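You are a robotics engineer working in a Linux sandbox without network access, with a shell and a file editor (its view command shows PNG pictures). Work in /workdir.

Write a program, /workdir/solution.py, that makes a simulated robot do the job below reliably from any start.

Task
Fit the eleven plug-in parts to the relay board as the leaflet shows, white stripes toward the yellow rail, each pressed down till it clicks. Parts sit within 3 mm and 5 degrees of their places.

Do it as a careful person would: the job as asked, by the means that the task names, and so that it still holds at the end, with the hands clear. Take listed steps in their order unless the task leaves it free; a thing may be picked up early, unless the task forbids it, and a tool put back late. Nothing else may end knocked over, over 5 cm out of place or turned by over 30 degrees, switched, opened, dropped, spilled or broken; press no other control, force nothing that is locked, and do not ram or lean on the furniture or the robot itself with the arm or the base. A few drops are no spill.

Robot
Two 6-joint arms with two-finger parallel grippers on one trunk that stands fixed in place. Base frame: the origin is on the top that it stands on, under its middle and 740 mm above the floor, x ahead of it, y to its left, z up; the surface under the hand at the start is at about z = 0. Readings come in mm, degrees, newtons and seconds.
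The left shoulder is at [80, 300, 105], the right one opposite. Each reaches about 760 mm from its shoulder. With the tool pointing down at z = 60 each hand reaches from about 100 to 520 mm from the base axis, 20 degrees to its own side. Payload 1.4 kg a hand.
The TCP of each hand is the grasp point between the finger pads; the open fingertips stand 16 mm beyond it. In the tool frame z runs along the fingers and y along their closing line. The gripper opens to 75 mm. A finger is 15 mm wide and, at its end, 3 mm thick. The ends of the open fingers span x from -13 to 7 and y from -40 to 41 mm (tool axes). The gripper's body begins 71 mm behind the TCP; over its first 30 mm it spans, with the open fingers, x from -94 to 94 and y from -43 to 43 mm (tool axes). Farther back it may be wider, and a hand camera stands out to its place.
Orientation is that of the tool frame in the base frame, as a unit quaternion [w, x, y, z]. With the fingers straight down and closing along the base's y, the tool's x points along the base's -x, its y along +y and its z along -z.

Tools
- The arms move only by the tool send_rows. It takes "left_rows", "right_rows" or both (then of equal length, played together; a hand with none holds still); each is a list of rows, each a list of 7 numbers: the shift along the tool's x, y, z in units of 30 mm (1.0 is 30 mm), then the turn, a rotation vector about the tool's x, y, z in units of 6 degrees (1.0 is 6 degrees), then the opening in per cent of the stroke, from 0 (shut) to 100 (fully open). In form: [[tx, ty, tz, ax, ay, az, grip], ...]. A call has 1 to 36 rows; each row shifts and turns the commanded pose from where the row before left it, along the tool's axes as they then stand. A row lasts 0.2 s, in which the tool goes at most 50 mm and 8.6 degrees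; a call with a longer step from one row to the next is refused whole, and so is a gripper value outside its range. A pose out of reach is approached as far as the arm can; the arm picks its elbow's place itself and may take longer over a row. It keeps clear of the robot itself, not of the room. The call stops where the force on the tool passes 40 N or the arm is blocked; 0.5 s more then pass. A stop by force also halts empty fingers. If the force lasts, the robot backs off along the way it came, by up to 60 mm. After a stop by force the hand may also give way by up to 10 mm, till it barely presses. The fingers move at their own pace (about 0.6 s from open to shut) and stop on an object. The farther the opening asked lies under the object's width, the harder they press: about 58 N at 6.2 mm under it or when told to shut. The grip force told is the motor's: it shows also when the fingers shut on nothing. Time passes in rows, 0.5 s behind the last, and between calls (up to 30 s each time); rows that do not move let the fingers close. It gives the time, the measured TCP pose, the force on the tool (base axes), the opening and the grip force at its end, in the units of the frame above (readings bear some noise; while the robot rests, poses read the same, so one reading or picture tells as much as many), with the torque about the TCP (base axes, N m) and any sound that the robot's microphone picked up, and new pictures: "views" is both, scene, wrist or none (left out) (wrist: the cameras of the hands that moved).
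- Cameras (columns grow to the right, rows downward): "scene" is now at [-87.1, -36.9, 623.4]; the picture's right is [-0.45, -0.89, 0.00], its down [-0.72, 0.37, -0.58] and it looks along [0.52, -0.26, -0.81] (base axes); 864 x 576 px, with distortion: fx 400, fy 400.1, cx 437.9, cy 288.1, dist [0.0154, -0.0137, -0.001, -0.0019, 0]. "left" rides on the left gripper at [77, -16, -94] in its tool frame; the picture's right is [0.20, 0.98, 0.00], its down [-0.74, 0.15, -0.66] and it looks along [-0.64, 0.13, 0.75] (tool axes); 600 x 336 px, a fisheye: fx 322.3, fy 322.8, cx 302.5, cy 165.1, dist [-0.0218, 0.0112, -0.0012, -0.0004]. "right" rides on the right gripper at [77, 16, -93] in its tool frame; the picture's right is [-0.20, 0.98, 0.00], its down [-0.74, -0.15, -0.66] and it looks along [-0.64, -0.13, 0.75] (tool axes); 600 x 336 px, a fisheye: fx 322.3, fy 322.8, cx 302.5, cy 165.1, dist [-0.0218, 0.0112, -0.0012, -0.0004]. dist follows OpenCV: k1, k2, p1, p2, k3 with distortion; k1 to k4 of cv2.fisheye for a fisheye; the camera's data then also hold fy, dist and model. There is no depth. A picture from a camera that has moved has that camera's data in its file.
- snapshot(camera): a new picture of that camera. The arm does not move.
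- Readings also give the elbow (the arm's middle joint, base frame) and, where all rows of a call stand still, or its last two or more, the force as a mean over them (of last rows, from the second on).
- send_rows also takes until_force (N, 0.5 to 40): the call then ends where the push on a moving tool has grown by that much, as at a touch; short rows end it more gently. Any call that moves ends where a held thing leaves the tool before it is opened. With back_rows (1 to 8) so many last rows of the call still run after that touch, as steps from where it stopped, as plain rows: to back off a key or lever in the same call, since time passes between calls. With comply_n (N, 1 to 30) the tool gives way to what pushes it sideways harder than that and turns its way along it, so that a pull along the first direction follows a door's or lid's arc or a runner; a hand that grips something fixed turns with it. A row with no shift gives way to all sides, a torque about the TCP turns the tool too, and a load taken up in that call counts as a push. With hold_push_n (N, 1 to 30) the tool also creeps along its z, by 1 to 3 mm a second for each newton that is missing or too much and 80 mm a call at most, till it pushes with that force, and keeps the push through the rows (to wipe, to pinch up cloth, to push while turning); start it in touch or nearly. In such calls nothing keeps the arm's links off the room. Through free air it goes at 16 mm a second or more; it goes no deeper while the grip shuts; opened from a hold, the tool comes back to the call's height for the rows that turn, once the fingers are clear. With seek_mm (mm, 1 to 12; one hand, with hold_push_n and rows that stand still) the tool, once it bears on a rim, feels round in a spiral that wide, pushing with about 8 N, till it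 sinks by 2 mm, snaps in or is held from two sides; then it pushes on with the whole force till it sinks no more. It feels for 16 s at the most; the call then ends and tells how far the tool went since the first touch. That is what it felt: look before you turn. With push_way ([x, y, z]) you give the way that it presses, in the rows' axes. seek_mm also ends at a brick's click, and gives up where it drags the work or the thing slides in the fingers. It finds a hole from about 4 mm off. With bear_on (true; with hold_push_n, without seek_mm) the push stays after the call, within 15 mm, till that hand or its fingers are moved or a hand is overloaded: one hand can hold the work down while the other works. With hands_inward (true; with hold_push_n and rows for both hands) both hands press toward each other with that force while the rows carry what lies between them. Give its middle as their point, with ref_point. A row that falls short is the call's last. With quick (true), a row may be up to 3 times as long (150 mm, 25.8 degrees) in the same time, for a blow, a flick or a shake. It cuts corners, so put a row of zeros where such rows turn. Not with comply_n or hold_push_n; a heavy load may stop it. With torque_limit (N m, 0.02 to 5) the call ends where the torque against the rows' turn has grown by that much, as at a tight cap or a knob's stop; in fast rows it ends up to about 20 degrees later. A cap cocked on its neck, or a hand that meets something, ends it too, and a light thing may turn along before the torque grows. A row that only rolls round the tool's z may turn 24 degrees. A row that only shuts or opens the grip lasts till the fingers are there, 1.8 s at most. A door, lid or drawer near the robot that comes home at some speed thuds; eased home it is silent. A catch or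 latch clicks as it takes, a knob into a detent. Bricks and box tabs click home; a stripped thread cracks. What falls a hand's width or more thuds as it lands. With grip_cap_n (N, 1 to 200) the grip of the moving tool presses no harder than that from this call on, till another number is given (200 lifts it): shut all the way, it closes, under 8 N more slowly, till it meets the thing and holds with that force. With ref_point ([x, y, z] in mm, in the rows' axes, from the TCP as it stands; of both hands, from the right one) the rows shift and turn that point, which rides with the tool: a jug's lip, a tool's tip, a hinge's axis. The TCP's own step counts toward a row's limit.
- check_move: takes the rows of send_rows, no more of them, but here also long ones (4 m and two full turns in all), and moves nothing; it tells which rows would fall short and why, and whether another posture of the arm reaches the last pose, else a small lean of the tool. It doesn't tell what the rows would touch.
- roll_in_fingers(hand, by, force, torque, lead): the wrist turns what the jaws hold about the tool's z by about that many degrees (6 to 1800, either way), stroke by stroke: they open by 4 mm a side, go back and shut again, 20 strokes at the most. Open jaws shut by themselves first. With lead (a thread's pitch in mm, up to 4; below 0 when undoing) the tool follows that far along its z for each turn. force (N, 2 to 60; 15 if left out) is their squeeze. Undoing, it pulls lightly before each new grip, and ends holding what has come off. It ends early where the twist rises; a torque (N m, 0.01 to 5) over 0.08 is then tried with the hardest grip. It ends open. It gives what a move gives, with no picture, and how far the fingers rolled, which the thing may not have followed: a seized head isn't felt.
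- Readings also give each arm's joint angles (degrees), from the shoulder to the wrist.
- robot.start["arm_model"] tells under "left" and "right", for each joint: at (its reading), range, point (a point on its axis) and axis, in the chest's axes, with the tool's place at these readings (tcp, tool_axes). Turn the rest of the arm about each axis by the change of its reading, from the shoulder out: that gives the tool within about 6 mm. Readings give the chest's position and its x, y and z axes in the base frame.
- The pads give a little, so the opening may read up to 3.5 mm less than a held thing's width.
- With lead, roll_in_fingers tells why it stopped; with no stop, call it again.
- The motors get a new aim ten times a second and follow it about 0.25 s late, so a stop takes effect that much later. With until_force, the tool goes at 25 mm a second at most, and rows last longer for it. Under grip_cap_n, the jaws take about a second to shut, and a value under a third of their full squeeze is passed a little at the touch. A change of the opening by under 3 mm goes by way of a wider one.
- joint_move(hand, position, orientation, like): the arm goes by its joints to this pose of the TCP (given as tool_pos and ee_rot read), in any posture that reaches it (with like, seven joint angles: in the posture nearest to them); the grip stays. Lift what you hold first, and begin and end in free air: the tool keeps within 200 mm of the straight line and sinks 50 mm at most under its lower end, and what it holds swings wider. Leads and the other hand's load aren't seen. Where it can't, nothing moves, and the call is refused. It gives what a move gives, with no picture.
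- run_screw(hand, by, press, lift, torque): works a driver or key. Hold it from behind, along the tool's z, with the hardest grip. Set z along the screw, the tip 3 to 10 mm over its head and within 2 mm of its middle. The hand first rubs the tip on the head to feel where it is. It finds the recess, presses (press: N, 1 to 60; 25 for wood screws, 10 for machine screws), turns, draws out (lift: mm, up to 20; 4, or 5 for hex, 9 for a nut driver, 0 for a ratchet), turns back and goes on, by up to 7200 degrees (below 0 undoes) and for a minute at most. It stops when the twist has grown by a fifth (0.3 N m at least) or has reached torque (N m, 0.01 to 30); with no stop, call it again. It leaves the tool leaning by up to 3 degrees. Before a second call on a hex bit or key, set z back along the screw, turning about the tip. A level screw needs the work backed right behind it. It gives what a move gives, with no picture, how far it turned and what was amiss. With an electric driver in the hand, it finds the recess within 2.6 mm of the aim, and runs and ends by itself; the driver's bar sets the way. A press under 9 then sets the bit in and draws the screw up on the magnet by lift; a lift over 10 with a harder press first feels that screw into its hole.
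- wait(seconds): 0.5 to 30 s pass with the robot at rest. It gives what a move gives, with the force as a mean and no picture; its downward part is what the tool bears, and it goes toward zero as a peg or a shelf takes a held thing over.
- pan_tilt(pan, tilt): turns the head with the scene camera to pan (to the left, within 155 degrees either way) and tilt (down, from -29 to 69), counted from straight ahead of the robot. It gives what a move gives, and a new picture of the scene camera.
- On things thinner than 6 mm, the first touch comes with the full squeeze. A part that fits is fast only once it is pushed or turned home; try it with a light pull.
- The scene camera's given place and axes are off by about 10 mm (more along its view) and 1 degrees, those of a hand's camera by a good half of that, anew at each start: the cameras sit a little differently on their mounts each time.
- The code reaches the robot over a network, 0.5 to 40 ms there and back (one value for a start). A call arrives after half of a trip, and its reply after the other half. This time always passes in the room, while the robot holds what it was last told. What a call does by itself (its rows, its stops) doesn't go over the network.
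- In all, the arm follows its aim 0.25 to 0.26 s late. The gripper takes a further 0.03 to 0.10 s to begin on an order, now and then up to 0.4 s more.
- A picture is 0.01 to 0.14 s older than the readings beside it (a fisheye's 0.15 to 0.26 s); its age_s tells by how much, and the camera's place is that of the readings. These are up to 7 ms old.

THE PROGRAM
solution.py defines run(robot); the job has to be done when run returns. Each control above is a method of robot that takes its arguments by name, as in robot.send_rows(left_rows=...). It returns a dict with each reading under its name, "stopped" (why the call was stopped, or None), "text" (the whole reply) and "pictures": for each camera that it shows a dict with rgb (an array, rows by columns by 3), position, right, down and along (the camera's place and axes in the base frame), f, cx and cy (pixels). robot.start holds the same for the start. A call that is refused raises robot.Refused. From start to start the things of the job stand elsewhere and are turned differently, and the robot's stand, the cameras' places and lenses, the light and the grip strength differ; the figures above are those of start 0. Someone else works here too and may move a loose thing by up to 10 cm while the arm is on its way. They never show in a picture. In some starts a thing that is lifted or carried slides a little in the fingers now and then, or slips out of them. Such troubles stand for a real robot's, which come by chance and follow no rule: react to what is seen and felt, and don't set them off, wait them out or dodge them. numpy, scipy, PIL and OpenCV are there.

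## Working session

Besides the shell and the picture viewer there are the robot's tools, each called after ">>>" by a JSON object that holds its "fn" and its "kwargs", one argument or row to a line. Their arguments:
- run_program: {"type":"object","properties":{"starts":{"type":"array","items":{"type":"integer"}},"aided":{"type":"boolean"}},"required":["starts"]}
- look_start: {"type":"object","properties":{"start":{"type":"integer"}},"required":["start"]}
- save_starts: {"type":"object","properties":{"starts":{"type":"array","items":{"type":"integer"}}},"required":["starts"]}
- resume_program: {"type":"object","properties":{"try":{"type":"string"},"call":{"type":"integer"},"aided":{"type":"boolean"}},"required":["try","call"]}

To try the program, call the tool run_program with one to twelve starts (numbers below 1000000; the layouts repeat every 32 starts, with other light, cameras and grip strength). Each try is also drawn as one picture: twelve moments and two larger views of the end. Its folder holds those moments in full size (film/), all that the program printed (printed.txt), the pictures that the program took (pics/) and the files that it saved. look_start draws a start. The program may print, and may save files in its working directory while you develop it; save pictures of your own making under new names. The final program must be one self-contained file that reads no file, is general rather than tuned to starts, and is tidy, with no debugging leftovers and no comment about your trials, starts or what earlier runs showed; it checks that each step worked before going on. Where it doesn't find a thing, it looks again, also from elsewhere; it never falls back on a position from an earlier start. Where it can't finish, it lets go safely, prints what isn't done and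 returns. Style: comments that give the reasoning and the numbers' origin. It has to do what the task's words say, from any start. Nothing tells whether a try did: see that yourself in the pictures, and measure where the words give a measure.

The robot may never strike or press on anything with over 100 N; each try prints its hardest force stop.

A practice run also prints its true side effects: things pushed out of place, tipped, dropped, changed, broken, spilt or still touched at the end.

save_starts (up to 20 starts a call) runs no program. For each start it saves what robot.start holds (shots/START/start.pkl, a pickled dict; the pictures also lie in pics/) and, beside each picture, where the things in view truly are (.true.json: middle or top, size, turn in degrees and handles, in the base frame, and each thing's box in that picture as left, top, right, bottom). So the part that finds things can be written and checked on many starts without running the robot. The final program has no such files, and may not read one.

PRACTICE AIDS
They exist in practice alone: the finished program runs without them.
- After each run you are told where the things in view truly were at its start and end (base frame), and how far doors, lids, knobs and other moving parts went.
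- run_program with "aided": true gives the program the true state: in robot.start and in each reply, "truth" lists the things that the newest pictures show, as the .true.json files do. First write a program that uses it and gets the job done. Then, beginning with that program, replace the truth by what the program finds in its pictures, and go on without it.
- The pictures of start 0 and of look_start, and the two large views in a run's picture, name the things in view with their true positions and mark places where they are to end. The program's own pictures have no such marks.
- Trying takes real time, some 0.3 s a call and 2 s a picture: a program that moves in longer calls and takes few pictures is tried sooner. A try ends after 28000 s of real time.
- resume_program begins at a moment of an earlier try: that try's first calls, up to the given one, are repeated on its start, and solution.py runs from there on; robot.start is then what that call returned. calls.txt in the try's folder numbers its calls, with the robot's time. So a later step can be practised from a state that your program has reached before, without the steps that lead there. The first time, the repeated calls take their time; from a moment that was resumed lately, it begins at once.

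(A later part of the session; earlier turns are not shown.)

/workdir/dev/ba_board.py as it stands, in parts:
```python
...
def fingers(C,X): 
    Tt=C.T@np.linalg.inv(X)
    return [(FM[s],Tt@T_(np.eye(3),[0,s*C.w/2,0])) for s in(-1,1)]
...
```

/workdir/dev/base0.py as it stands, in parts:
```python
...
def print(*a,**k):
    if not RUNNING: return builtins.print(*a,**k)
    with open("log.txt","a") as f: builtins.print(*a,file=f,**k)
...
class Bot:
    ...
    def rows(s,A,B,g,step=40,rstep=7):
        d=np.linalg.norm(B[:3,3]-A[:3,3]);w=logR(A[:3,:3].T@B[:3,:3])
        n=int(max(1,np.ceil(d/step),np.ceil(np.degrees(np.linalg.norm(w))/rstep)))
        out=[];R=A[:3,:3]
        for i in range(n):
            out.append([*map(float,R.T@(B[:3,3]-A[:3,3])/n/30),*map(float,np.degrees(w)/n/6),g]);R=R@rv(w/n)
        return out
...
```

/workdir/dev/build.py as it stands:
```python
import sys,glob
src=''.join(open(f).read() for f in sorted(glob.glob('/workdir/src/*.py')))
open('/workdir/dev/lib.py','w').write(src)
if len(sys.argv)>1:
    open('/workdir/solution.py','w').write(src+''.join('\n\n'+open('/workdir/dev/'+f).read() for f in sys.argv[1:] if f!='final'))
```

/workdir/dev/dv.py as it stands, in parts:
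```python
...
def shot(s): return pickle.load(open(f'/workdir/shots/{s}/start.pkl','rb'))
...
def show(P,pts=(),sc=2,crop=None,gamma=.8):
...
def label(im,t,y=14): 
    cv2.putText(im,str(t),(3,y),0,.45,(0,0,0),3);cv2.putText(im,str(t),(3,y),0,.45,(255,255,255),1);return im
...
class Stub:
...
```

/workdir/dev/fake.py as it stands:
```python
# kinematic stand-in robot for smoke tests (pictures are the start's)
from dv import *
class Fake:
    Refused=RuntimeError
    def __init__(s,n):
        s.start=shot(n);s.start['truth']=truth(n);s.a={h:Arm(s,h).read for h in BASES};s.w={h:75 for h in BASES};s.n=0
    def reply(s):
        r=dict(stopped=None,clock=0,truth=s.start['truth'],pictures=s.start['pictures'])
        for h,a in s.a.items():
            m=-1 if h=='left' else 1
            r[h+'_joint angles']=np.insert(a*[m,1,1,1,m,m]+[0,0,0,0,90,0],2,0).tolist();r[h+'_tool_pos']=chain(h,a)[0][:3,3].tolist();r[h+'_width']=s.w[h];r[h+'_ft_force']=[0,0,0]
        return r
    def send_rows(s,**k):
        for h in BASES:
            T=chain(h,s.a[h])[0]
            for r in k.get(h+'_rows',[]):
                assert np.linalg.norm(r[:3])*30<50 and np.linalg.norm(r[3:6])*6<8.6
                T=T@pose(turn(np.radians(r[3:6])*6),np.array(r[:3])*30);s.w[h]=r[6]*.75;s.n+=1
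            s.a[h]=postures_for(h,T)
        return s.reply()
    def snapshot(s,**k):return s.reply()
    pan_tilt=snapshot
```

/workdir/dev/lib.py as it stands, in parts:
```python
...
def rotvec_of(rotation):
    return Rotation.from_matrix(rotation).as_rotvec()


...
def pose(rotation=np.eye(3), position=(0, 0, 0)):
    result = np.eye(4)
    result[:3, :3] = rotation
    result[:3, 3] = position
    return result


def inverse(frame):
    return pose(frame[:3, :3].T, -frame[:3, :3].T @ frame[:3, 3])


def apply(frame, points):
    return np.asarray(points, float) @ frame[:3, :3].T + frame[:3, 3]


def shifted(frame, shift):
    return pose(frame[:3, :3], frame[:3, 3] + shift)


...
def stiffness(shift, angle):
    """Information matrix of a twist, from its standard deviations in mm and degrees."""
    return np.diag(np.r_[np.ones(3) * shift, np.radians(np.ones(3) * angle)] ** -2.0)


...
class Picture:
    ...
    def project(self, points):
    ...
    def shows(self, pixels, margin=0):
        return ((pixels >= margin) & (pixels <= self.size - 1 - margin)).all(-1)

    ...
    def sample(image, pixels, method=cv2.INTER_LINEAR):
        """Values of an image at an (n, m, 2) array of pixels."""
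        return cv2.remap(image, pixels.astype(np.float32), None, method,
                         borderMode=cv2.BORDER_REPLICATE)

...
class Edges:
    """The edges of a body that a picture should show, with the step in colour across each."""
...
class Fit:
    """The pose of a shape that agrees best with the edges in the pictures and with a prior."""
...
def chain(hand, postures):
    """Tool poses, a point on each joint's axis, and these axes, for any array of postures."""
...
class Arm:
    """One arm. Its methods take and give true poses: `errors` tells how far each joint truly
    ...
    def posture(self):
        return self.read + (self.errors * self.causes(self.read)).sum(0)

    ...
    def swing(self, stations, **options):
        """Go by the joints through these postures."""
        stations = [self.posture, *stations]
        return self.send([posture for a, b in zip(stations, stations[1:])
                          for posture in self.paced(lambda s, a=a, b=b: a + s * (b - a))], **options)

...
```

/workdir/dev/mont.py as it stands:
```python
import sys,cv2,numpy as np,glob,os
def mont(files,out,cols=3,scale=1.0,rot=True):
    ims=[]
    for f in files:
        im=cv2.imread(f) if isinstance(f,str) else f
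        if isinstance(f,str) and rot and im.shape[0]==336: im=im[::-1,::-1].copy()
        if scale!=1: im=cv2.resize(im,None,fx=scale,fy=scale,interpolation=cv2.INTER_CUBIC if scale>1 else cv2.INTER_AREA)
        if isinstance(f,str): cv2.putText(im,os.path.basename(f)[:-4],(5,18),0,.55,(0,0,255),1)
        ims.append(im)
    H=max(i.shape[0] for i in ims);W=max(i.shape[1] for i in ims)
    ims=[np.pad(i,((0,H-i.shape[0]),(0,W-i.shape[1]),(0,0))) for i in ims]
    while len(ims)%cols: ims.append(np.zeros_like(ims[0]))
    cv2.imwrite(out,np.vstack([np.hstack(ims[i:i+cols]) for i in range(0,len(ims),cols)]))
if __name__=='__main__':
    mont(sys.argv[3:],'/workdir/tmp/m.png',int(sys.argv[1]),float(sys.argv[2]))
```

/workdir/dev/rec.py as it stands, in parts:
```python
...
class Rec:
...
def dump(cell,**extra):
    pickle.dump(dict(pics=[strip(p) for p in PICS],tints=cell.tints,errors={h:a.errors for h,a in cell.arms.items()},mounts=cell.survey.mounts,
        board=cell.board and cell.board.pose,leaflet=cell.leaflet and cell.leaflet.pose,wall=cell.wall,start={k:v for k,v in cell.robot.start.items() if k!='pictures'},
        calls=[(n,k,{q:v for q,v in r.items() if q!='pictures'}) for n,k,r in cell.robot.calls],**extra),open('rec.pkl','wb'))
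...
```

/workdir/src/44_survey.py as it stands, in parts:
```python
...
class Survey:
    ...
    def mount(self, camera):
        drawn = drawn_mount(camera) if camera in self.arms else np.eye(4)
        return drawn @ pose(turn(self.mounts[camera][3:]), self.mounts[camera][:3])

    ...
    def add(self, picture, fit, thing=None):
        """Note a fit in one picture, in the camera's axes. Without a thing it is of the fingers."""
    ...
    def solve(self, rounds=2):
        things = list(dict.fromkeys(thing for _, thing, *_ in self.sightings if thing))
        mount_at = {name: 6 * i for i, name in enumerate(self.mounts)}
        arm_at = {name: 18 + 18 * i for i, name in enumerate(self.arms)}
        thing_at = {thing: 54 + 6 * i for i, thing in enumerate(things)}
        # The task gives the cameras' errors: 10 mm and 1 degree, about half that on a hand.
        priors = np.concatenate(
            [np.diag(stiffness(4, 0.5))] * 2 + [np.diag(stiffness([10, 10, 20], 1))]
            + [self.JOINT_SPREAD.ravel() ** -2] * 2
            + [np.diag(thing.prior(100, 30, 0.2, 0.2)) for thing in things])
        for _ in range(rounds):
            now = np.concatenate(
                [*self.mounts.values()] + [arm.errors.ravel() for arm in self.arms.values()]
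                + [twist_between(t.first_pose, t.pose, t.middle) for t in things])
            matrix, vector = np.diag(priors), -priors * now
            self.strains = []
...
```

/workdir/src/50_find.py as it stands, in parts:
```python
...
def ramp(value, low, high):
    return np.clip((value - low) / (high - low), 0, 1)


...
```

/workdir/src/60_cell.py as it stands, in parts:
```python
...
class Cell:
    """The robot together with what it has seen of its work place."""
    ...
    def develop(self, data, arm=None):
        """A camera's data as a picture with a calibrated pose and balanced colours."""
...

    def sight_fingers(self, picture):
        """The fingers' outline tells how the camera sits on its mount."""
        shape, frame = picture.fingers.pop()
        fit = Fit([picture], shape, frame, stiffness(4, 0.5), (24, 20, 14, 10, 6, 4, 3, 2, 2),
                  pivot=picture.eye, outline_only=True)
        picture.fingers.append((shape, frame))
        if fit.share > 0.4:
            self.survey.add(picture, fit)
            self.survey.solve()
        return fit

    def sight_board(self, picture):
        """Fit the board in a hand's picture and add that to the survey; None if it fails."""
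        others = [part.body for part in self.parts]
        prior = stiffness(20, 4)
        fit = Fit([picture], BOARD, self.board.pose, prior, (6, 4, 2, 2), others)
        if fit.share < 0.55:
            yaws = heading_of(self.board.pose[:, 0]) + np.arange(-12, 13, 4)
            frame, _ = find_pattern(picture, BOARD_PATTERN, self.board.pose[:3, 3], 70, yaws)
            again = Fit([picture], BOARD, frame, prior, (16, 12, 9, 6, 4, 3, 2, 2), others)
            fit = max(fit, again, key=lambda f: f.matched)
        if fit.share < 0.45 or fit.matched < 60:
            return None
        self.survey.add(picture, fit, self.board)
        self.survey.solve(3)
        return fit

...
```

View /workdir/tmp/m.png

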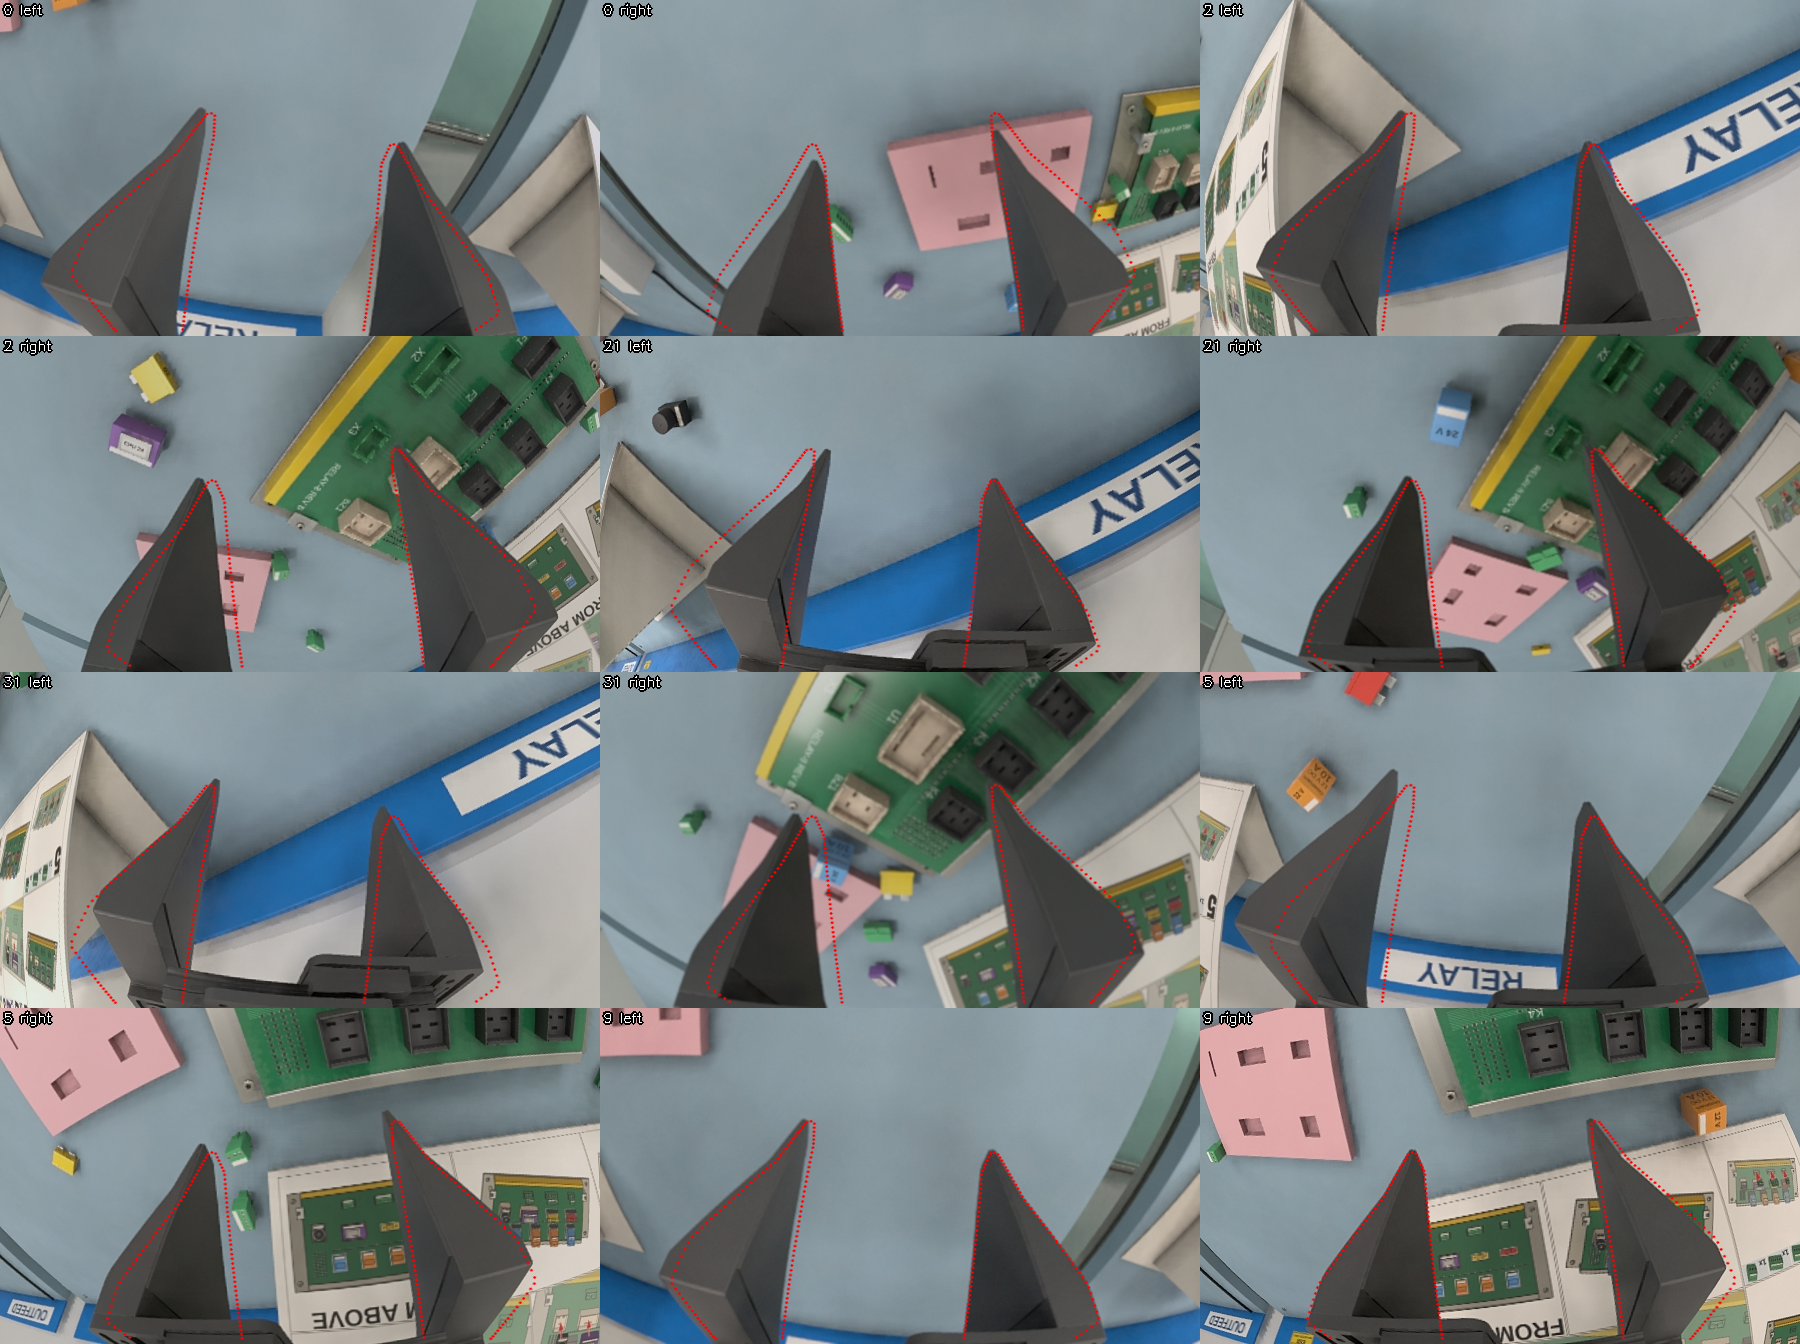

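```bash
cd /workdir; export OMP_NUM_THREADS=1 OPENBLAS_NUM_THREADS=1; python3 - <<'E'
import re
p='src/60_cell.py';s=open(p).read()
a=s.index('    def sight_fingers');b=s.index('    def sight_board')
s=s[:a]+'''    def sight_fingers(self, picture):
        """The fingers' outline tells how the camera sits on its mount. True if it was found."""
        fit = fit_fingers(picture)
        if fit.share > 0.5:
            self.survey.add(picture, fit)
            self.survey.solve()
        return fit.share > 0.5

'''+s[b:]
open(p,'w').write(s)
p='src/50_find.py';s=open(p).read()
s+='''

def fit_fingers(picture):
    """Shift the fingers' outline till it is dark inside and bright outside, then fit its edges."""
    shape, frame = picture.fingers.pop()
    edges = Edges(picture, shape, frame, outline_only=True)
    dark = cv2.GaussianBlur(ramp(-picture.rgb.max(2), -105, -80), (0, 0), 3)
    inward = 5 * edges.normals[::2] * -np.sign(edges.step[::2, :1])
    steps = np.arange(-15, 15.1, 2.5)
    shifts = np.array(list(itertools.product(steps, steps, 2 * steps))) @ picture.pose[:3, :3].T
    pixels = picture.project(apply(frame, edges.local[::2]) + shifts[:, None])
    contrast = picture.sample(dark, pixels + inward) - picture.sample(dark, pixels - inward)
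    start = shifted(frame, shifts[(contrast * picture.shows(pixels)).sum(1).argmax()])
    fit = Fit([picture], shape, start, stiffness(8, 0.7), (10, 7, 5, 3, 2, 2), pivot=picture.eye,
              outline_only=True)
    picture.fingers.append((shape, frame))
    return fit
'''
open(p,'w').write(s)
p='src/44_survey.py';s=open(p).read()
s=s.replace('[np.diag(stiffness(4, 0.5))] * 2','[np.diag(stiffness([5, 5, 10], 0.6))] * 2')
open(p,'w').write(s)
E
python3 dev/build.py; cat > /tmp/a.py <<'E'
import sys;sys.path.insert(0,'/workdir/dev')
from dv import *
ims=[];M=[]
for s in range(32):
    st=shot(s);c=Cell(Stub(st));c.develop(st['pictures']['scene']);out=[]
    for h,a in c.arms.items():
        P=c.develop(st['pictures'][h],a);t=time.time();f=fit_fingers(P);t=time.time()-t;c.sight_fingers(P);sh,T=P.fingers.pop()
        m=c.survey.mounts[h]*[1,1,1,57,57,57];M.append(m)
        out+=['%.2f %3d'%(f.share,f.matched),m.round(1)]
        ims.append((f.share,label(show(P,[P.project(apply(T,Edges(P,sh,T,outline_only=True).local))],sc=1),f'{s} {h}')))
    print(s,*out,'%.2f'%t)
M=np.array(M);print(M[::2].mean(0),M[1::2].mean(0),M.std(0))
ims=[i for _,i in sorted(ims,key=lambda e:e[0])]
cv2.imwrite('tmp/m.png',np.vstack([np.hstack(ims[i:i+3]) for i in range(0,9,3)]))
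E
python3 /tmp/a.py
```

```text
0 0.81 141 [ 0.3 -1.8 11.8 -0.9 -0.1 -0. ] 0.83 145 [-0.9 -5.5 -1.7  0.5  0.2 -0. ] 0.06
1 0.75 151 [-3.1  0.3 -5.8 -0.5 -0.1 -0.6] 0.75 139 [-4.2 -1.8  2.9 -0.6  0.3  0.1] 0.05
2 0.65 124 [ 3.   0.3  1.7 -0.3  0.   0.3] 0.73 129 [ 1.5 -0.8 10.4 -0.5  0.4 -0. ] 0.06
3 0.61 122 [ 2.1 -1.7 -7.8 -0.4  0.5 -0.4] 0.68 121 [ 1.7 -2.2  4.3  0.2  0.1  0.1] 0.06
4 0.62 107 [-2.  -3.4  4.3  0.2  0.4 -0. ] 0.71 125 [ 5.2 -3.8  2.1  0.2  0.1 -0.5] 0.06
5 0.79 154 [4.3 5.8 6.8 0.2 0.2 0.2] 0.73 146 [ 2.8  3.2  1.  -0.2  0.6  0.3] 0.06
6 0.54 116 [-3.8  7.  -0.9 -0.6 -0.  -0. ] 0.82 159 [ 1.8 -0.3 -2.4 -0.5 -0.3 -0. ] 0.06
7 0.85 157 [-3.3 -0.8  4.2  0.1  0.2  0.1] 0.82 161 [-2.2  1.4  0.5 -0.4 -0.2  0.5] 0.06
8 0.58 110 [ 3.5 -2.6 -4.9  0.2  0.1  0.7] 0.53 120 [  2.4   4.2 -14.3  -0.   -0.1   0.2] 0.05
9 0.80 150 [1.5 0.7 2.4 0.  0.  0.4] 0.72 145 [ 1.3  0.7 -4.2 -0.3 -0.   0. ] 0.06
10 0.60 123 [-1.3  4.4 -1.7 -0.3 -0.  -0. ] 0.74 139 [-2.7  1.   5.7 -0.6  0.9 -0.2] 0.06
11 0.69 147 [ 3.6  5.9 -3.4 -0.1  0.5  0.1] 0.73 129 [-8.9 -1.9 10.1 -0.3  0.   0.4] 0.06
12 0.74 143 [ 4.8  1.7  2.9  0.1 -0.2 -0.5] 0.78 145 [-3.3 -3.  -1.8 -0.   0.4  0.5] 0.05
13 0.80 152 [-3.7 -3.  -1.1 -0.7  0.4 -0.2] 0.71 155 [ -5.8   3.7 -14.4   0.5   0.4   0.4] 0.06
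14 0.84 147 [ 0.9 -5.  -0.6  0.4 -0.1 -0.5] 0.80 155 [ 2.1  0.4 -1.8 -0.   0.  -0.4] 0.05
15 0.65 119 [-4.1  1.9 10.7 -0.1  0.2  0.1] 0.75 142 [ 1.4 -1.6  1.3 -0.8  0.6  0.3] 0.06
16 0.67 129 [ 1.2 -2.  -4.2 -0.4  0.3  0.4] 0.83 167 [-1.3  2.3 -4.7 -0.4  0.3 -0.1] 0.05
17 0.79 157 [-4.3  2.7 -2.   0.1 -0.3 -0.1] 0.85 163 [-3.7  0.3 -0.1  0.2 -0.3  0.5] 0.05
18 0.62 118 [ 0.  -1.3 -2.4 -0.3  0.   0. ] 0.74 135 [-2.4 -5.8 -2.1 -0.5  0.6 -0.2] 0.06
19 0.68 138 [ 1.1  5.9  2.4 -0.1  0.  -0.4] 0.65 119 [-0.6 -2.4  1.4  0.   0.3  0.1] 0.06
20 0.63 124 [ 4.   0.9 -3.1 -0.4  0.3  0.4] 0.54 110 [-2.9  2.7 -7.6 -0.1  0.2  0.6] 0.06
21 0.57 121 [ -4.    2.5 -13.1   0.2  -0.   -0. ] 0.63 125 [ 1.8  1.9 -2.  -0.1  0.3  0.2] 0.05
22 0.67 128 [-5.7  3.3  4.9 -0.3 -0.  -0.3] 0.91 163 [-2.9 -5.4 -0.9 -0.3 -0.5 -0.3] 0.05
23 0.77 154 [ 5.3 -0.1 -3.2 -0.8  0.3  0.3] 0.77 156 [ 3.1 -1.2 -7.5 -0.6  0.6 -0. ] 0.06
24 0.64 121 [-8.3 -0.5 -0.   0.1 -0.2 -0.2] 0.60 122 [-1.6  1.7 -5.2 -0.1  0.3  0.3] 0.06
25 0.72 127 [-0.8 -2.   6.1  0.4 -0.4 -0.9] 0.65 125 [ 2.   0.4  0.9 -0.5  0.2  0.4] 0.06
26 0.67 120 [ 3.4 -3.3  2.5 -0.3 -0.1 -0.3] 0.74 126 [ 0.5 -0.1 13.6  0.3  0.2 -0.1] 0.06
27 0.64 113 [ 4.5 -6.4 -2.2 -0.  -0.3  0.4] 0.65 116 [-1.8 -1.2  7.7 -0.   0.5  0.3] 0.06
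28 0.64 122 [ 2.4  2.1  5.7 -0.4  0.4  0.1] 0.76 140 [ 5.8 -0.2  3.7 -0.   0.6  0. ] 0.06
29 0.65 128 [ 1.3  4.5  3.6 -0.1  0.1 -0.4] 0.65 135 [ 3.7  1.4 -7.  -0.6 -0.1 -0.3] 0.06
30 0.62 125 [ -2.8   0.7 -10.7   0.4  -0.1   0.4] 0.67 131 [-5.4 -0.8 -4.3 -0.6 -0.   0.1] 0.06
31 0.51 116 [  0.7   5.2 -14.4   0.    0.3   0.4] 0.69 124 [ 4.8  0.1  8.2 -0.1  0.1 -0.5] 0.06
[ 0.02  0.69 -0.36 -0.14  0.07 -0.02] [-0.27 -0.39 -0.26 -0.2   0.2   0.08] [3.43 3.02 6.17 0.34 0.28 0.33]
```

View /workdir/tmp/m.png

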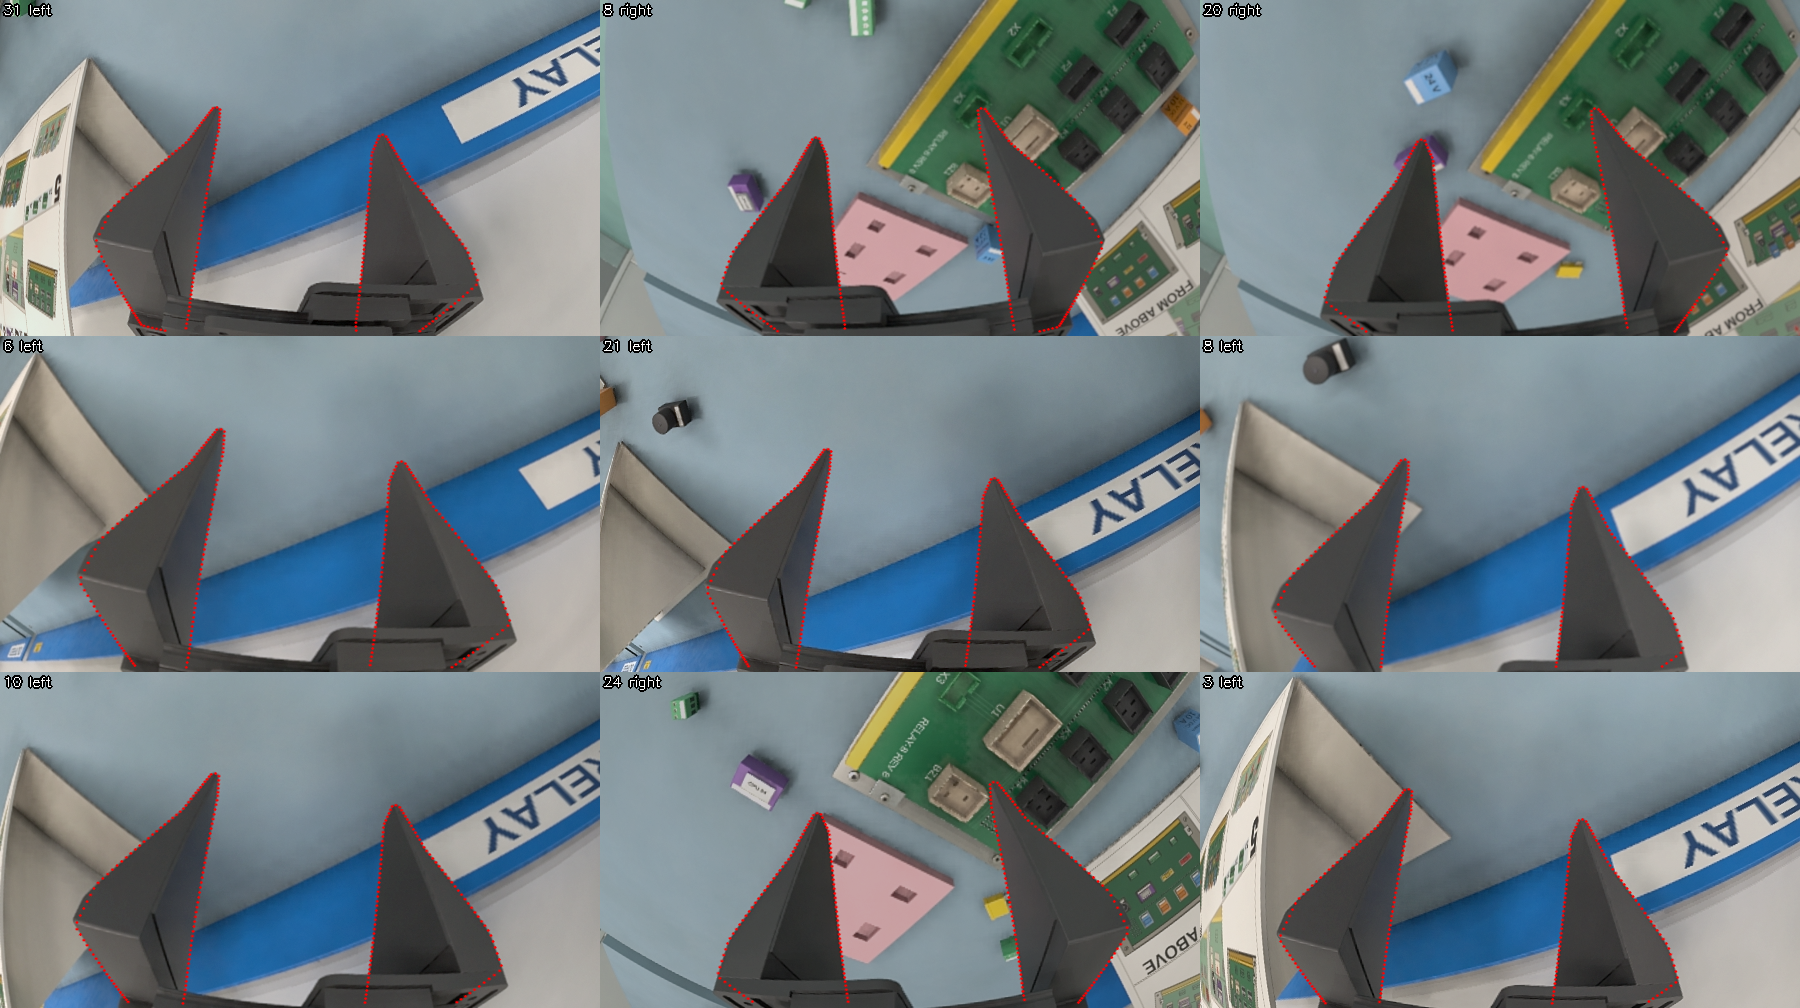

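```bash
cd /workdir; export OMP_NUM_THREADS=1 OPENBLAS_NUM_THREADS=1; sed -i 's/fit.share > 0.5/fit.share > 0.4/' src/60_cell.py; sed -i 's/stiffness(\[5, 5, 10\], 0.6)/stiffness([4, 4, 7], 0.5)/' src/44_survey.py
cat > dev/exp6.py <<'E'
def run(robot):
    robot=Rec(robot);out=[]
    seed=int(abs(robot.start['right_tool_pos'][0]*10));rng=np.random.default_rng(seed)
    hand='right' if seed%2 else 'left'
    a=Arm(robot,hand)
    a.swing([[a.posture[0],0,80,60,0,0],[0,-10,80,50,0,0]],rest=2)
    n=0;t0=time.time()
    while n<450:
        p=rng.uniform([-100,-70,60,-88,-88,-118],[100,60,175,88,88,118]);T=chain(hand,p)[0]
        r=np.linalg.norm(T[:2,3]-a.base[:2])
        if not(5<T[2,3]<130 and r<230 and T[2,2]<-.5):continue
        n+=1
        P=np.linspace(a.read,p,31);tools=chain(hand,P)[0];rows=[]
        for b,c in zip(tools,tools[1:]):
            s=inverse(b)@c;rows.append([*s[:3,3]/30,*np.degrees(rotvec_of(s[:3,:3]))/6,100])
        try:r=robot.r.check_move(**{hand+'_rows':np.array(rows).tolist()})
        except Exception as e:r=dict(text='REFUSED '+str(e))
        out.append((hand,P,r['text']))
    pickle.dump(out,open('probe.pkl','wb'));print(hand,time.time()-t0)
E
python3 dev/build.py rec.py exp6.py
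```

```text
(no output)
```

>>> {"fn": "run_program", "kwargs": {
  "starts": [0,7,9],
  "aided": true
}}

```text
start 0: the program crashed; ended at 0 s after 0 calls; force stops 0; side effects: none; picture: runs/009_start0/film.png
truly, at the start (base frame, mm): blue relay middle [231.0, -101.0, 19.0], turned 160.0 degrees; orange relay middle [473.0, -132.0, 19.0], turned -178.0 degrees; orange relay middle [359.0, 140.0, 19.0], turned -80.0 degrees; blue relay middle [538.0, -545.0, 19.0], turned -112.0 degrees; red fuse middle [211.0, -27.0, 5.0], turned -118.0 degrees; yellow fuse middle [386.0, -443.0, 9.0], turned 86.0 degrees; processor module middle [465.0, -698.0, 13.0], turned -38.0 degrees; plug-in buzzer middle [463.0, -197.0, 16.0], turned 47.0 degrees; three-way terminal block middle [344.0, -440.0, 17.0], turned -149.0 degrees; six-way terminal block middle [329.0, -723.0, 13.0], turned -167.0 degrees; four-way terminal block middle [130.0, 91.0, 13.0], turned -64.0 degrees; kitting block middle [325.0, -570.0, 6.0], turned -90.0 degrees; kitting block middle [325.0, -30.0, 6.0], turned -90.0 degrees
truly, at the end (base frame, mm): blue relay middle [231.0, -101.0, 19.0], turned 160.0 degrees; orange relay middle [473.0, -132.0, 19.0], turned -178.0 degrees; orange relay middle [359.0, 140.0, 19.0], turned -80.0 degrees; blue relay middle [538.0, -545.0, 19.0], turned -112.0 degrees; red fuse middle [211.0, -27.0, 5.0], turned -118.0 degrees; yellow fuse middle [386.0, -443.0, 9.0], turned 86.0 degrees; processor module middle [465.0, -698.0, 13.0], turned -38.0 degrees; plug-in buzzer middle [463.0, -197.0, 16.0], turned 47.0 degrees; three-way terminal block middle [344.0, -440.0, 17.0], turned -149.0 degrees; six-way terminal block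 middle [329.0, -723.0, 13.0], turned -167.0 degrees; four-way terminal block middle [130.0, 91.0, 13.0], turned -64.0 degrees; kitting block middle [325.0, -570.0, 6.0], turned -90.0 degrees; kitting block middle [325.0, -30.0, 6.0], turned -90.0 degrees
Traceback (most recent call last):
  File "solution.py", line 1597, in run
    a.swing([[a.posture[0],0,80,60,0,0],[0,-10,80,50,0,0]],rest=2)
    ~~~~~~~^^^^^^^^^^^^^^^^^^^^^^^^^^^^^^^^^^^^^^^^^^^^^^^^^^^^^^^
  File "solution.py", line 750, in swing
    for posture in self.paced(lambda s, a=a, b=b: a + s * (b - a))], **options)
                   ~~~~~~~~~~^^^^^^^^^^^^^^^^^^^^^^^^^^^^^^^^^^^^^
  File "solution.py", line 739, in paced
    postures = path(np.linspace(0, 1, count + 1)[:, None])
  File "solution.py", line 750, in <lambda>
    for posture in self.paced(lambda s, a=a, b=b: a + s * (b - a))], **options)
                                                           ~~^~~
TypeError: unsupported operand type(s) for -: 'list' and 'list'

start 7: the program crashed; ended at 0 s after 0 calls; force stops 0; side effects: none; picture: runs/009_start7/film.png
truly, at the start (base frame, mm): blue relay middle [391.0, 242.0, 19.0], turned 73.0 degrees; orange relay middle [60.0, 61.0, 19.0], turned 96.0 degrees; orange relay middle [534.0, 55.0, 19.0], turned 59.0 degrees; blue relay middle [155.0, -291.0, 19.0], turned -178.0 degrees; red fuse middle [317.0, 213.0, 5.0], turned 179.0 degrees; yellow fuse middle [199.0, -465.0, 5.0], turned 175.0 degrees; processor module middle [497.0, -533.0, 13.0], turned -36.0 degrees; plug-in buzzer middle [454.0, -264.0, 16.0], turned 114.0 degrees; three-way terminal block middle [228.0, -226.0, 13.0], turned -137.0 degrees; six-way terminal block middle [193.0, -371.0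, 13.0], turned 101.0 degrees; four-way terminal block middle [181.0, -106.0, 13.0], turned 91.0 degrees; kitting block middle [325.0, -470.0, 6.0], turned -90.0 degrees; kitting block middle [325.0, 70.0, 6.0], turned -90.0 degrees
truly, at the end (base frame, mm): blue relay middle [391.0, 242.0, 19.0], turned 73.0 degrees; orange relay middle [60.0, 61.0, 19.0], turned 96.0 degrees; orange relay middle [534.0, 55.0, 19.0], turned 59.0 degrees; blue relay middle [155.0, -291.0, 19.0], turned -178.0 degrees; red fuse middle [317.0, 213.0, 5.0], turned 179.0 degrees; yellow fuse middle [199.0, -465.0, 5.0], turned 175.0 degrees; processor module middle [497.0, -533.0, 13.0], turned -36.0 degrees; plug-in buzzer middle [454.0, -264.0, 16.0], turned 114.0 degrees; three-way terminal block middle [228.0, -226.0, 13.0], turned -137.0 degrees; six-way terminal block middle [193.0, -371.0, 13.0], turned 101.0 degrees; four-way terminal block middle [181.0, -106.0, 13.0], turned 91.0 degrees; kitting block middle [325.0, -470.0, 6.0], turned -90.0 degrees; kitting block middle [325.0, 70.0, 6.0], turned -90.0 degrees
Traceback (most recent call last):
  File "solution.py", line 1597, in run
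    a.swing([[a.posture[0],0,80,60,0,0],[0,-10,80,50,0,0]],rest=2)
    ~~~~~~~^^^^^^^^^^^^^^^^^^^^^^^^^^^^^^^^^^^^^^^^^^^^^^^^^^^^^^^
  File "solution.py", line 750, in swing
    for posture in self.paced(lambda s, a=a, b=b: a + s * (b - a))], **options)
                   ~~~~~~~~~~^^^^^^^^^^^^^^^^^^^^^^^^^^^^^^^^^^^^^
  File "solution.py", line 739, in paced
    postures = path(np.linspace(0, 1, count + 1)[:, None])
  File "solution.py", line 750, in <lambda>
    for posture in self.paced(lambda s, a=a, b=b: a + s * (b - a))], **options)
                                                           ~~^~~
TypeError: unsupported operand type(s) for -: 'list' and 'list'

start 9: the program crashed; ended at 0 s after 0 calls; force stops 0; side effects: none; picture: runs/009_start9/film.png
truly, at the start (base frame, mm): blue relay middle [220.0, 184.0, 19.0], turned 165.0 degrees; orange relay middle [273.0, 254.0, 19.0], turned -83.0 degrees; orange relay middle [454.0, -147.0, 19.0], turned 8.0 degrees; blue relay middle [168.0, -247.0, 19.0], turned 133.0 degrees; red fuse middle [207.0, -48.0, 5.0], turned 19.0 degrees; yellow fuse middle [218.0, -276.0, 5.0], turned 7.0 degrees; processor module middle [85.0, -463.0, 13.0], turned -7.0 degrees; plug-in buzzer middle [195.0, -355.0, 16.0], turned 39.0 degrees; three-way terminal block middle [378.0, -615.0, 13.0], turned -18.0 degrees; six-way terminal block middle [169.0, -149.0, 13.0], turned 106.0 degrees; four-way terminal block middle [327.0, -38.0, 13.0], turned 27.0 degrees; leaflet middle [592.0, -233.0, 133.0], turned -87.0 degrees; kitting block middle [347.0, -504.0, 6.0], turned -108.0 degrees; kitting block middle [325.0, 70.0, 6.0], turned -90.0 degrees
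truly, at the end (base frame, mm): blue relay middle [220.0, 184.0, 19.0], turned 165.0 degrees; orange relay middle [273.0, 254.0, 19.0], turned -83.0 degrees; orange relay middle [454.0, -147.0, 19.0], turned 8.0 degrees; blue relay middle [168.0, -247.0, 19.0], turned 133.0 degrees; red fuse middle [207.0, -48.0, 5.0], turned 19.0 degrees; yellow fuse middle [218.0, -276.0, 5.0], turned 7.0 degrees; processor module middle [85.0, -463.0, 13.0], turned -7.0 degrees; plug-in buzzer middle [195.0, -355.0, 16.0], turned 39.0 degrees; three-way terminal block middle [378.0, -615.0, 13.0], turned -18.0 degrees; six-way terminal block middle [169.0, -149.0, 13.0], turned 106.0 degrees; four-way terminal block middle [327.0, -38.0, 13.0], turned 27.0 degrees; leaflet middle [592.0, -233.0, 133.0], turned -87.0 degrees; kitting block middle [347.0, -504.0, 6.0], turned -108.0 degrees; kitting block middle [325.0, 70.0, 6.0], turned -90.0 degrees
Traceback (most recent call last):
  File "solution.py", line 1597, in run
    a.swing([[a.posture[0],0,80,60,0,0],[0,-10,80,50,0,0]],rest=2)
    ~~~~~~~^^^^^^^^^^^^^^^^^^^^^^^^^^^^^^^^^^^^^^^^^^^^^^^^^^^^^^^
  File "solution.py", line 750, in swing
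    for posture in self.paced(lambda s, a=a, b=b: a + s * (b - a))], **options)
                   ~~~~~~~~~~^^^^^^^^^^^^^^^^^^^^^^^^^^^^^^^^^^^^^
  File "solution.py", line 739, in paced
    postures = path(np.linspace(0, 1, count + 1)[:, None])
  File "solution.py", line 750, in <lambda>
    for posture in self.paced(lambda s, a=a, b=b: a + s * (b - a))], **options)
                                                           ~~^~~
TypeError: unsupported operand type(s) for -: 'list' and 'list'
```

```bash
cd /workdir; export OMP_NUM_THREADS=1 OPENBLAS_NUM_THREADS=1; sed -i 's/a.swing(\[\[a.posture\[0\],0,80,60,0,0\],\[0,-10,80,50,0,0\]\],rest=2)/a.swing(np.array([[a.posture[0],0,80,60,0,0],[0,-10,80,50,0,0]]),rest=2)/' dev/exp6.py; python3 dev/build.py rec.py exp6.py
cat > dev/smoke.py <<'E'
import sys,runpy;sys.path.insert(0,'/workdir/dev')
from fake import *
Fake.check_move=lambda s,**k:dict(text='')
r=Fake(int(sys.argv[1]));os.makedirs('tmp/smoke',exist_ok=True);os.chdir('tmp/smoke');open('log.txt','w')
runpy.run_path('/workdir/solution.py')['run'](r);print(open('log.txt').read()[-3000:])
E
python3 dev/smoke.py 0; python3 dev/smoke.py 7;python3 dev/smoke.py 9
```

```text
left 2.6965036392211914

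left 3.385918140411377

right 3.455474615097046
```

>>> {"fn": "run_program", "kwargs": {
  "starts": [7,9],
  "aided": true
}}

```text
start 7: the program ran to its end; ended at 12 s after 451 calls; force stops 0; side effects: none; picture: runs/010_start7/film.png
truly, at the start (base frame, mm): blue relay middle [391.0, 242.0, 19.0], turned 73.0 degrees; orange relay middle [60.0, 61.0, 19.0], turned 96.0 degrees; orange relay middle [534.0, 55.0, 19.0], turned 59.0 degrees; blue relay middle [155.0, -291.0, 19.0], turned -178.0 degrees; red fuse middle [317.0, 213.0, 5.0], turned 179.0 degrees; yellow fuse middle [199.0, -465.0, 5.0], turned 175.0 degrees; processor module middle [497.0, -533.0, 13.0], turned -36.0 degrees; plug-in buzzer middle [454.0, -264.0, 16.0], turned 114.0 degrees; three-way terminal block middle [228.0, -226.0, 13.0], turned -137.0 degrees; six-way terminal block middle [193.0, -371.0, 13.0], turned 101.0 degrees; four-way terminal block middle [181.0, -106.0, 13.0], turned 91.0 degrees; kitting block middle [325.0, -470.0, 6.0], turned -90.0 degrees; kitting block middle [325.0, 70.0, 6.0], turned -90.0 degrees
truly, at the end (base frame, mm): blue relay middle [391.0, 242.0, 19.0], turned 73.0 degrees; orange relay middle [60.0, 61.0, 19.0], turned 96.0 degrees; orange relay middle [534.0, 55.0, 19.0], turned 59.0 degrees; blue relay middle [155.0, -291.0, 19.0], turned -178.0 degrees; red fuse middle [317.0, 213.0, 5.0], turned 179.0 degrees; yellow fuse middle [199.0, -465.0, 5.0], turned 175.0 degrees; processor module middle [497.0, -533.0, 13.0], turned -36.0 degrees; plug-in buzzer middle [454.0, -264.0, 16.0], turned 114.0 degrees; three-way terminal block middle [228.0, -226.0, 13.0], turned -137.0 degrees; six-way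 terminal block middle [193.0, -371.0, 13.0], turned 101.0 degrees; four-way terminal block middle [181.0, -106.0, 13.0], turned 91.0 degrees; kitting block middle [325.0, -470.0, 6.0], turned -90.0 degrees; kitting block middle [325.0, 70.0, 6.0], turned -90.0 degrees
left 89.55310797691345

start 9: the program ran to its end; ended at 13 s after 451 calls; force stops 0; side effects: none; picture: runs/010_start9/film.png
truly, at the start (base frame, mm): blue relay middle [220.0, 184.0, 19.0], turned 165.0 degrees; orange relay middle [273.0, 254.0, 19.0], turned -83.0 degrees; orange relay middle [454.0, -147.0, 19.0], turned 8.0 degrees; blue relay middle [168.0, -247.0, 19.0], turned 133.0 degrees; red fuse middle [207.0, -48.0, 5.0], turned 19.0 degrees; yellow fuse middle [218.0, -276.0, 5.0], turned 7.0 degrees; processor module middle [85.0, -463.0, 13.0], turned -7.0 degrees; plug-in buzzer middle [195.0, -355.0, 16.0], turned 39.0 degrees; three-way terminal block middle [378.0, -615.0, 13.0], turned -18.0 degrees; six-way terminal block middle [169.0, -149.0, 13.0], turned 106.0 degrees; four-way terminal block middle [327.0, -38.0, 13.0], turned 27.0 degrees; leaflet middle [592.0, -233.0, 133.0], turned -87.0 degrees; kitting block middle [347.0, -504.0, 6.0], turned -108.0 degrees; kitting block middle [325.0, 70.0, 6.0], turned -90.0 degrees
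truly, at the end (base frame, mm): blue relay middle [220.0, 184.0, 19.0], turned 165.0 degrees; orange relay middle [273.0, 254.0, 19.0], turned -83.0 degrees; orange relay middle [454.0, -147.0, 19.0], turned 8.0 degrees; blue relay middle [168.0, -247.0, 19.0], turned 133.0 degrees; red fuse middle [207.0, -48.0, 5.0], turned 19.0 degrees; yellow fuse middle [218.0, -276.0, 5.0], turned 7.0 degrees; processor module middle [85.0, -463.0, 13.0], turned -7.0 degrees; plug-in buzzer middle [195.0, -355.0, 16.0], turned 39.0 degrees; three-way terminal block middle [378.0, -615.0, 13.0], turned -18.0 degrees; six-way terminal block middle [169.0, -149.0, 13.0], turned 106.0 degrees; four-way terminal block middle [327.0, -38.0, 13.0], turned 27.0 degrees; kitting block middle [325.0, 70.0, 6.0], turned -90.0 degrees; leaflet middle [592.0, -233.0, 133.0], turned -87.0 degrees; kitting block middle [347.0, -504.0, 6.0], turned -108.0 degrees
right 96.32093095779419
```

```bash
cd /workdir; export OMP_NUM_THREADS=1 OPENBLAS_NUM_THREADS=1; cat > /tmp/a.py <<'E'
import sys;sys.path.insert(0,'/workdir/dev')
from dv import *
import re,collections
O=pickle.load(open('runs/010_start7/probe.pkl','rb'))+pickle.load(open('runs/010_start9/probe.pkl','rb'))
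C=collections.Counter(re.sub(r'[-\d.]+','#',t) for _,_,t in O)
for k,v in C.most_common(14):print(v,k[:420].replace('\n',' | '))
for h,P,t in O[:6]:print(P[-1],t[:400])
E
python3 /tmp/a.py
```

```text
414 every row is in reach
23 right hand would fall short: row # (row #: the arm would meet the robot's body; short by # mm and # degrees; no clear posture reaches the last pose from here; it does with the tool turned by [#, #, #] degrees about the base axes)
21 left hand would fall short: row #, #, #, #, # (row #: the arm would meet the robot's body; short by # mm and # degrees; no clear posture reaches the last pose from here)
20 right hand would fall short: row #, #, #, #, #, #, #, #, # (row #: the arm would meet the robot's body; short by # mm and # degrees; no clear posture reaches the last pose from here)
20 right hand would fall short: row #, # (row #: the arm would meet the robot's body; short by # mm and # degrees; no clear posture reaches the last pose from here; it does with the tool turned by [#, #, #] degrees about the base axes)
19 left hand would fall short: row #, #, # (row #: the arm would meet the robot's body; short by # mm and # degrees; no clear posture reaches the last pose from here; it does with the tool turned by [#, #, #] degrees about the base axes)
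19 left hand would fall short: row #, #, #, #, #, # (row #: the arm would meet the robot's body; short by # mm and # degrees; no clear posture reaches the last pose from here)
19 right hand would fall short: row #, #, #, #, #, # (row #: the arm would meet the robot's body; short by # mm and # degrees; no clear posture reaches the last pose from here)
18 left hand would fall short: row #, #, #, #, #, #, #, #, # (row #: the arm would meet the robot's body; short by # mm and # degrees; no clear posture reaches the last pose from here)
18 right hand would fall short: row #, #, #, #, #, #, # (row #: the arm would meet the robot's body; short by # mm and # degrees; no clear posture reaches the last pose from here)
17 left hand would fall short: row #, #, #, #, #, #, # (row #: the arm would meet the robot's body; short by # mm and # degrees; no clear posture reaches the last pose from here)
17 left hand would fall short: row # (row #: the arm would meet the robot's body; short by # mm and # degrees; no clear posture reaches the last pose from here; it does with the tool turned by [#, #, #] degrees about the base axes)
17 right hand would fall short: row #, #, #, # (row #: the arm would meet the robot's body; short by # mm and # degrees; no clear posture reaches the last pose from here)
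16 right hand would fall short: row #, #, #, #, #, #, #, # (row #: the arm would meet the robot's body; short by # mm and # degrees; no clear posture reaches the last pose from here)
[ 55.71 -17.25 140.79  54.33  41.03 -78.99] every row is in reach
[ 53.08   8.92 132.12  85.54 -35.8   40.62] every row is in reach
[ 61.51 -37.74 161.01  65.06  54.94  27.6 ] left hand would fall short: row 21, 22, 23, 24, 25, 26, 27, 28, 29, 30 (row 21: the arm would meet the robot's body; short by 11.0 mm and 2.0 degrees; no clear posture reaches the last pose from here)
[ 21.88   3.23 158.24  74.11  -9.99   4.94] left hand would fall short: row 21, 22, 23, 24, 25, 26, 27, 28, 29, 30 (row 21: the arm would meet the robot's body; short by 15.0 mm and 3.0 degrees; no clear posture reaches the last pose from here)
[-92.98  27.34 111.38  69.81 -18.39 -25.41] left hand would fall short: row 28, 29, 30 (row 28: the arm would meet the robot's body; short by 6.0 mm and 2.0 degrees; no clear posture reaches the last pose from here; it does with the tool turned by [-11.0, 26.0, 9.0] degrees about the base axes)
[  50.44  -15.07  147.8    66.78   36.93 -104.29] every row is in reach
```

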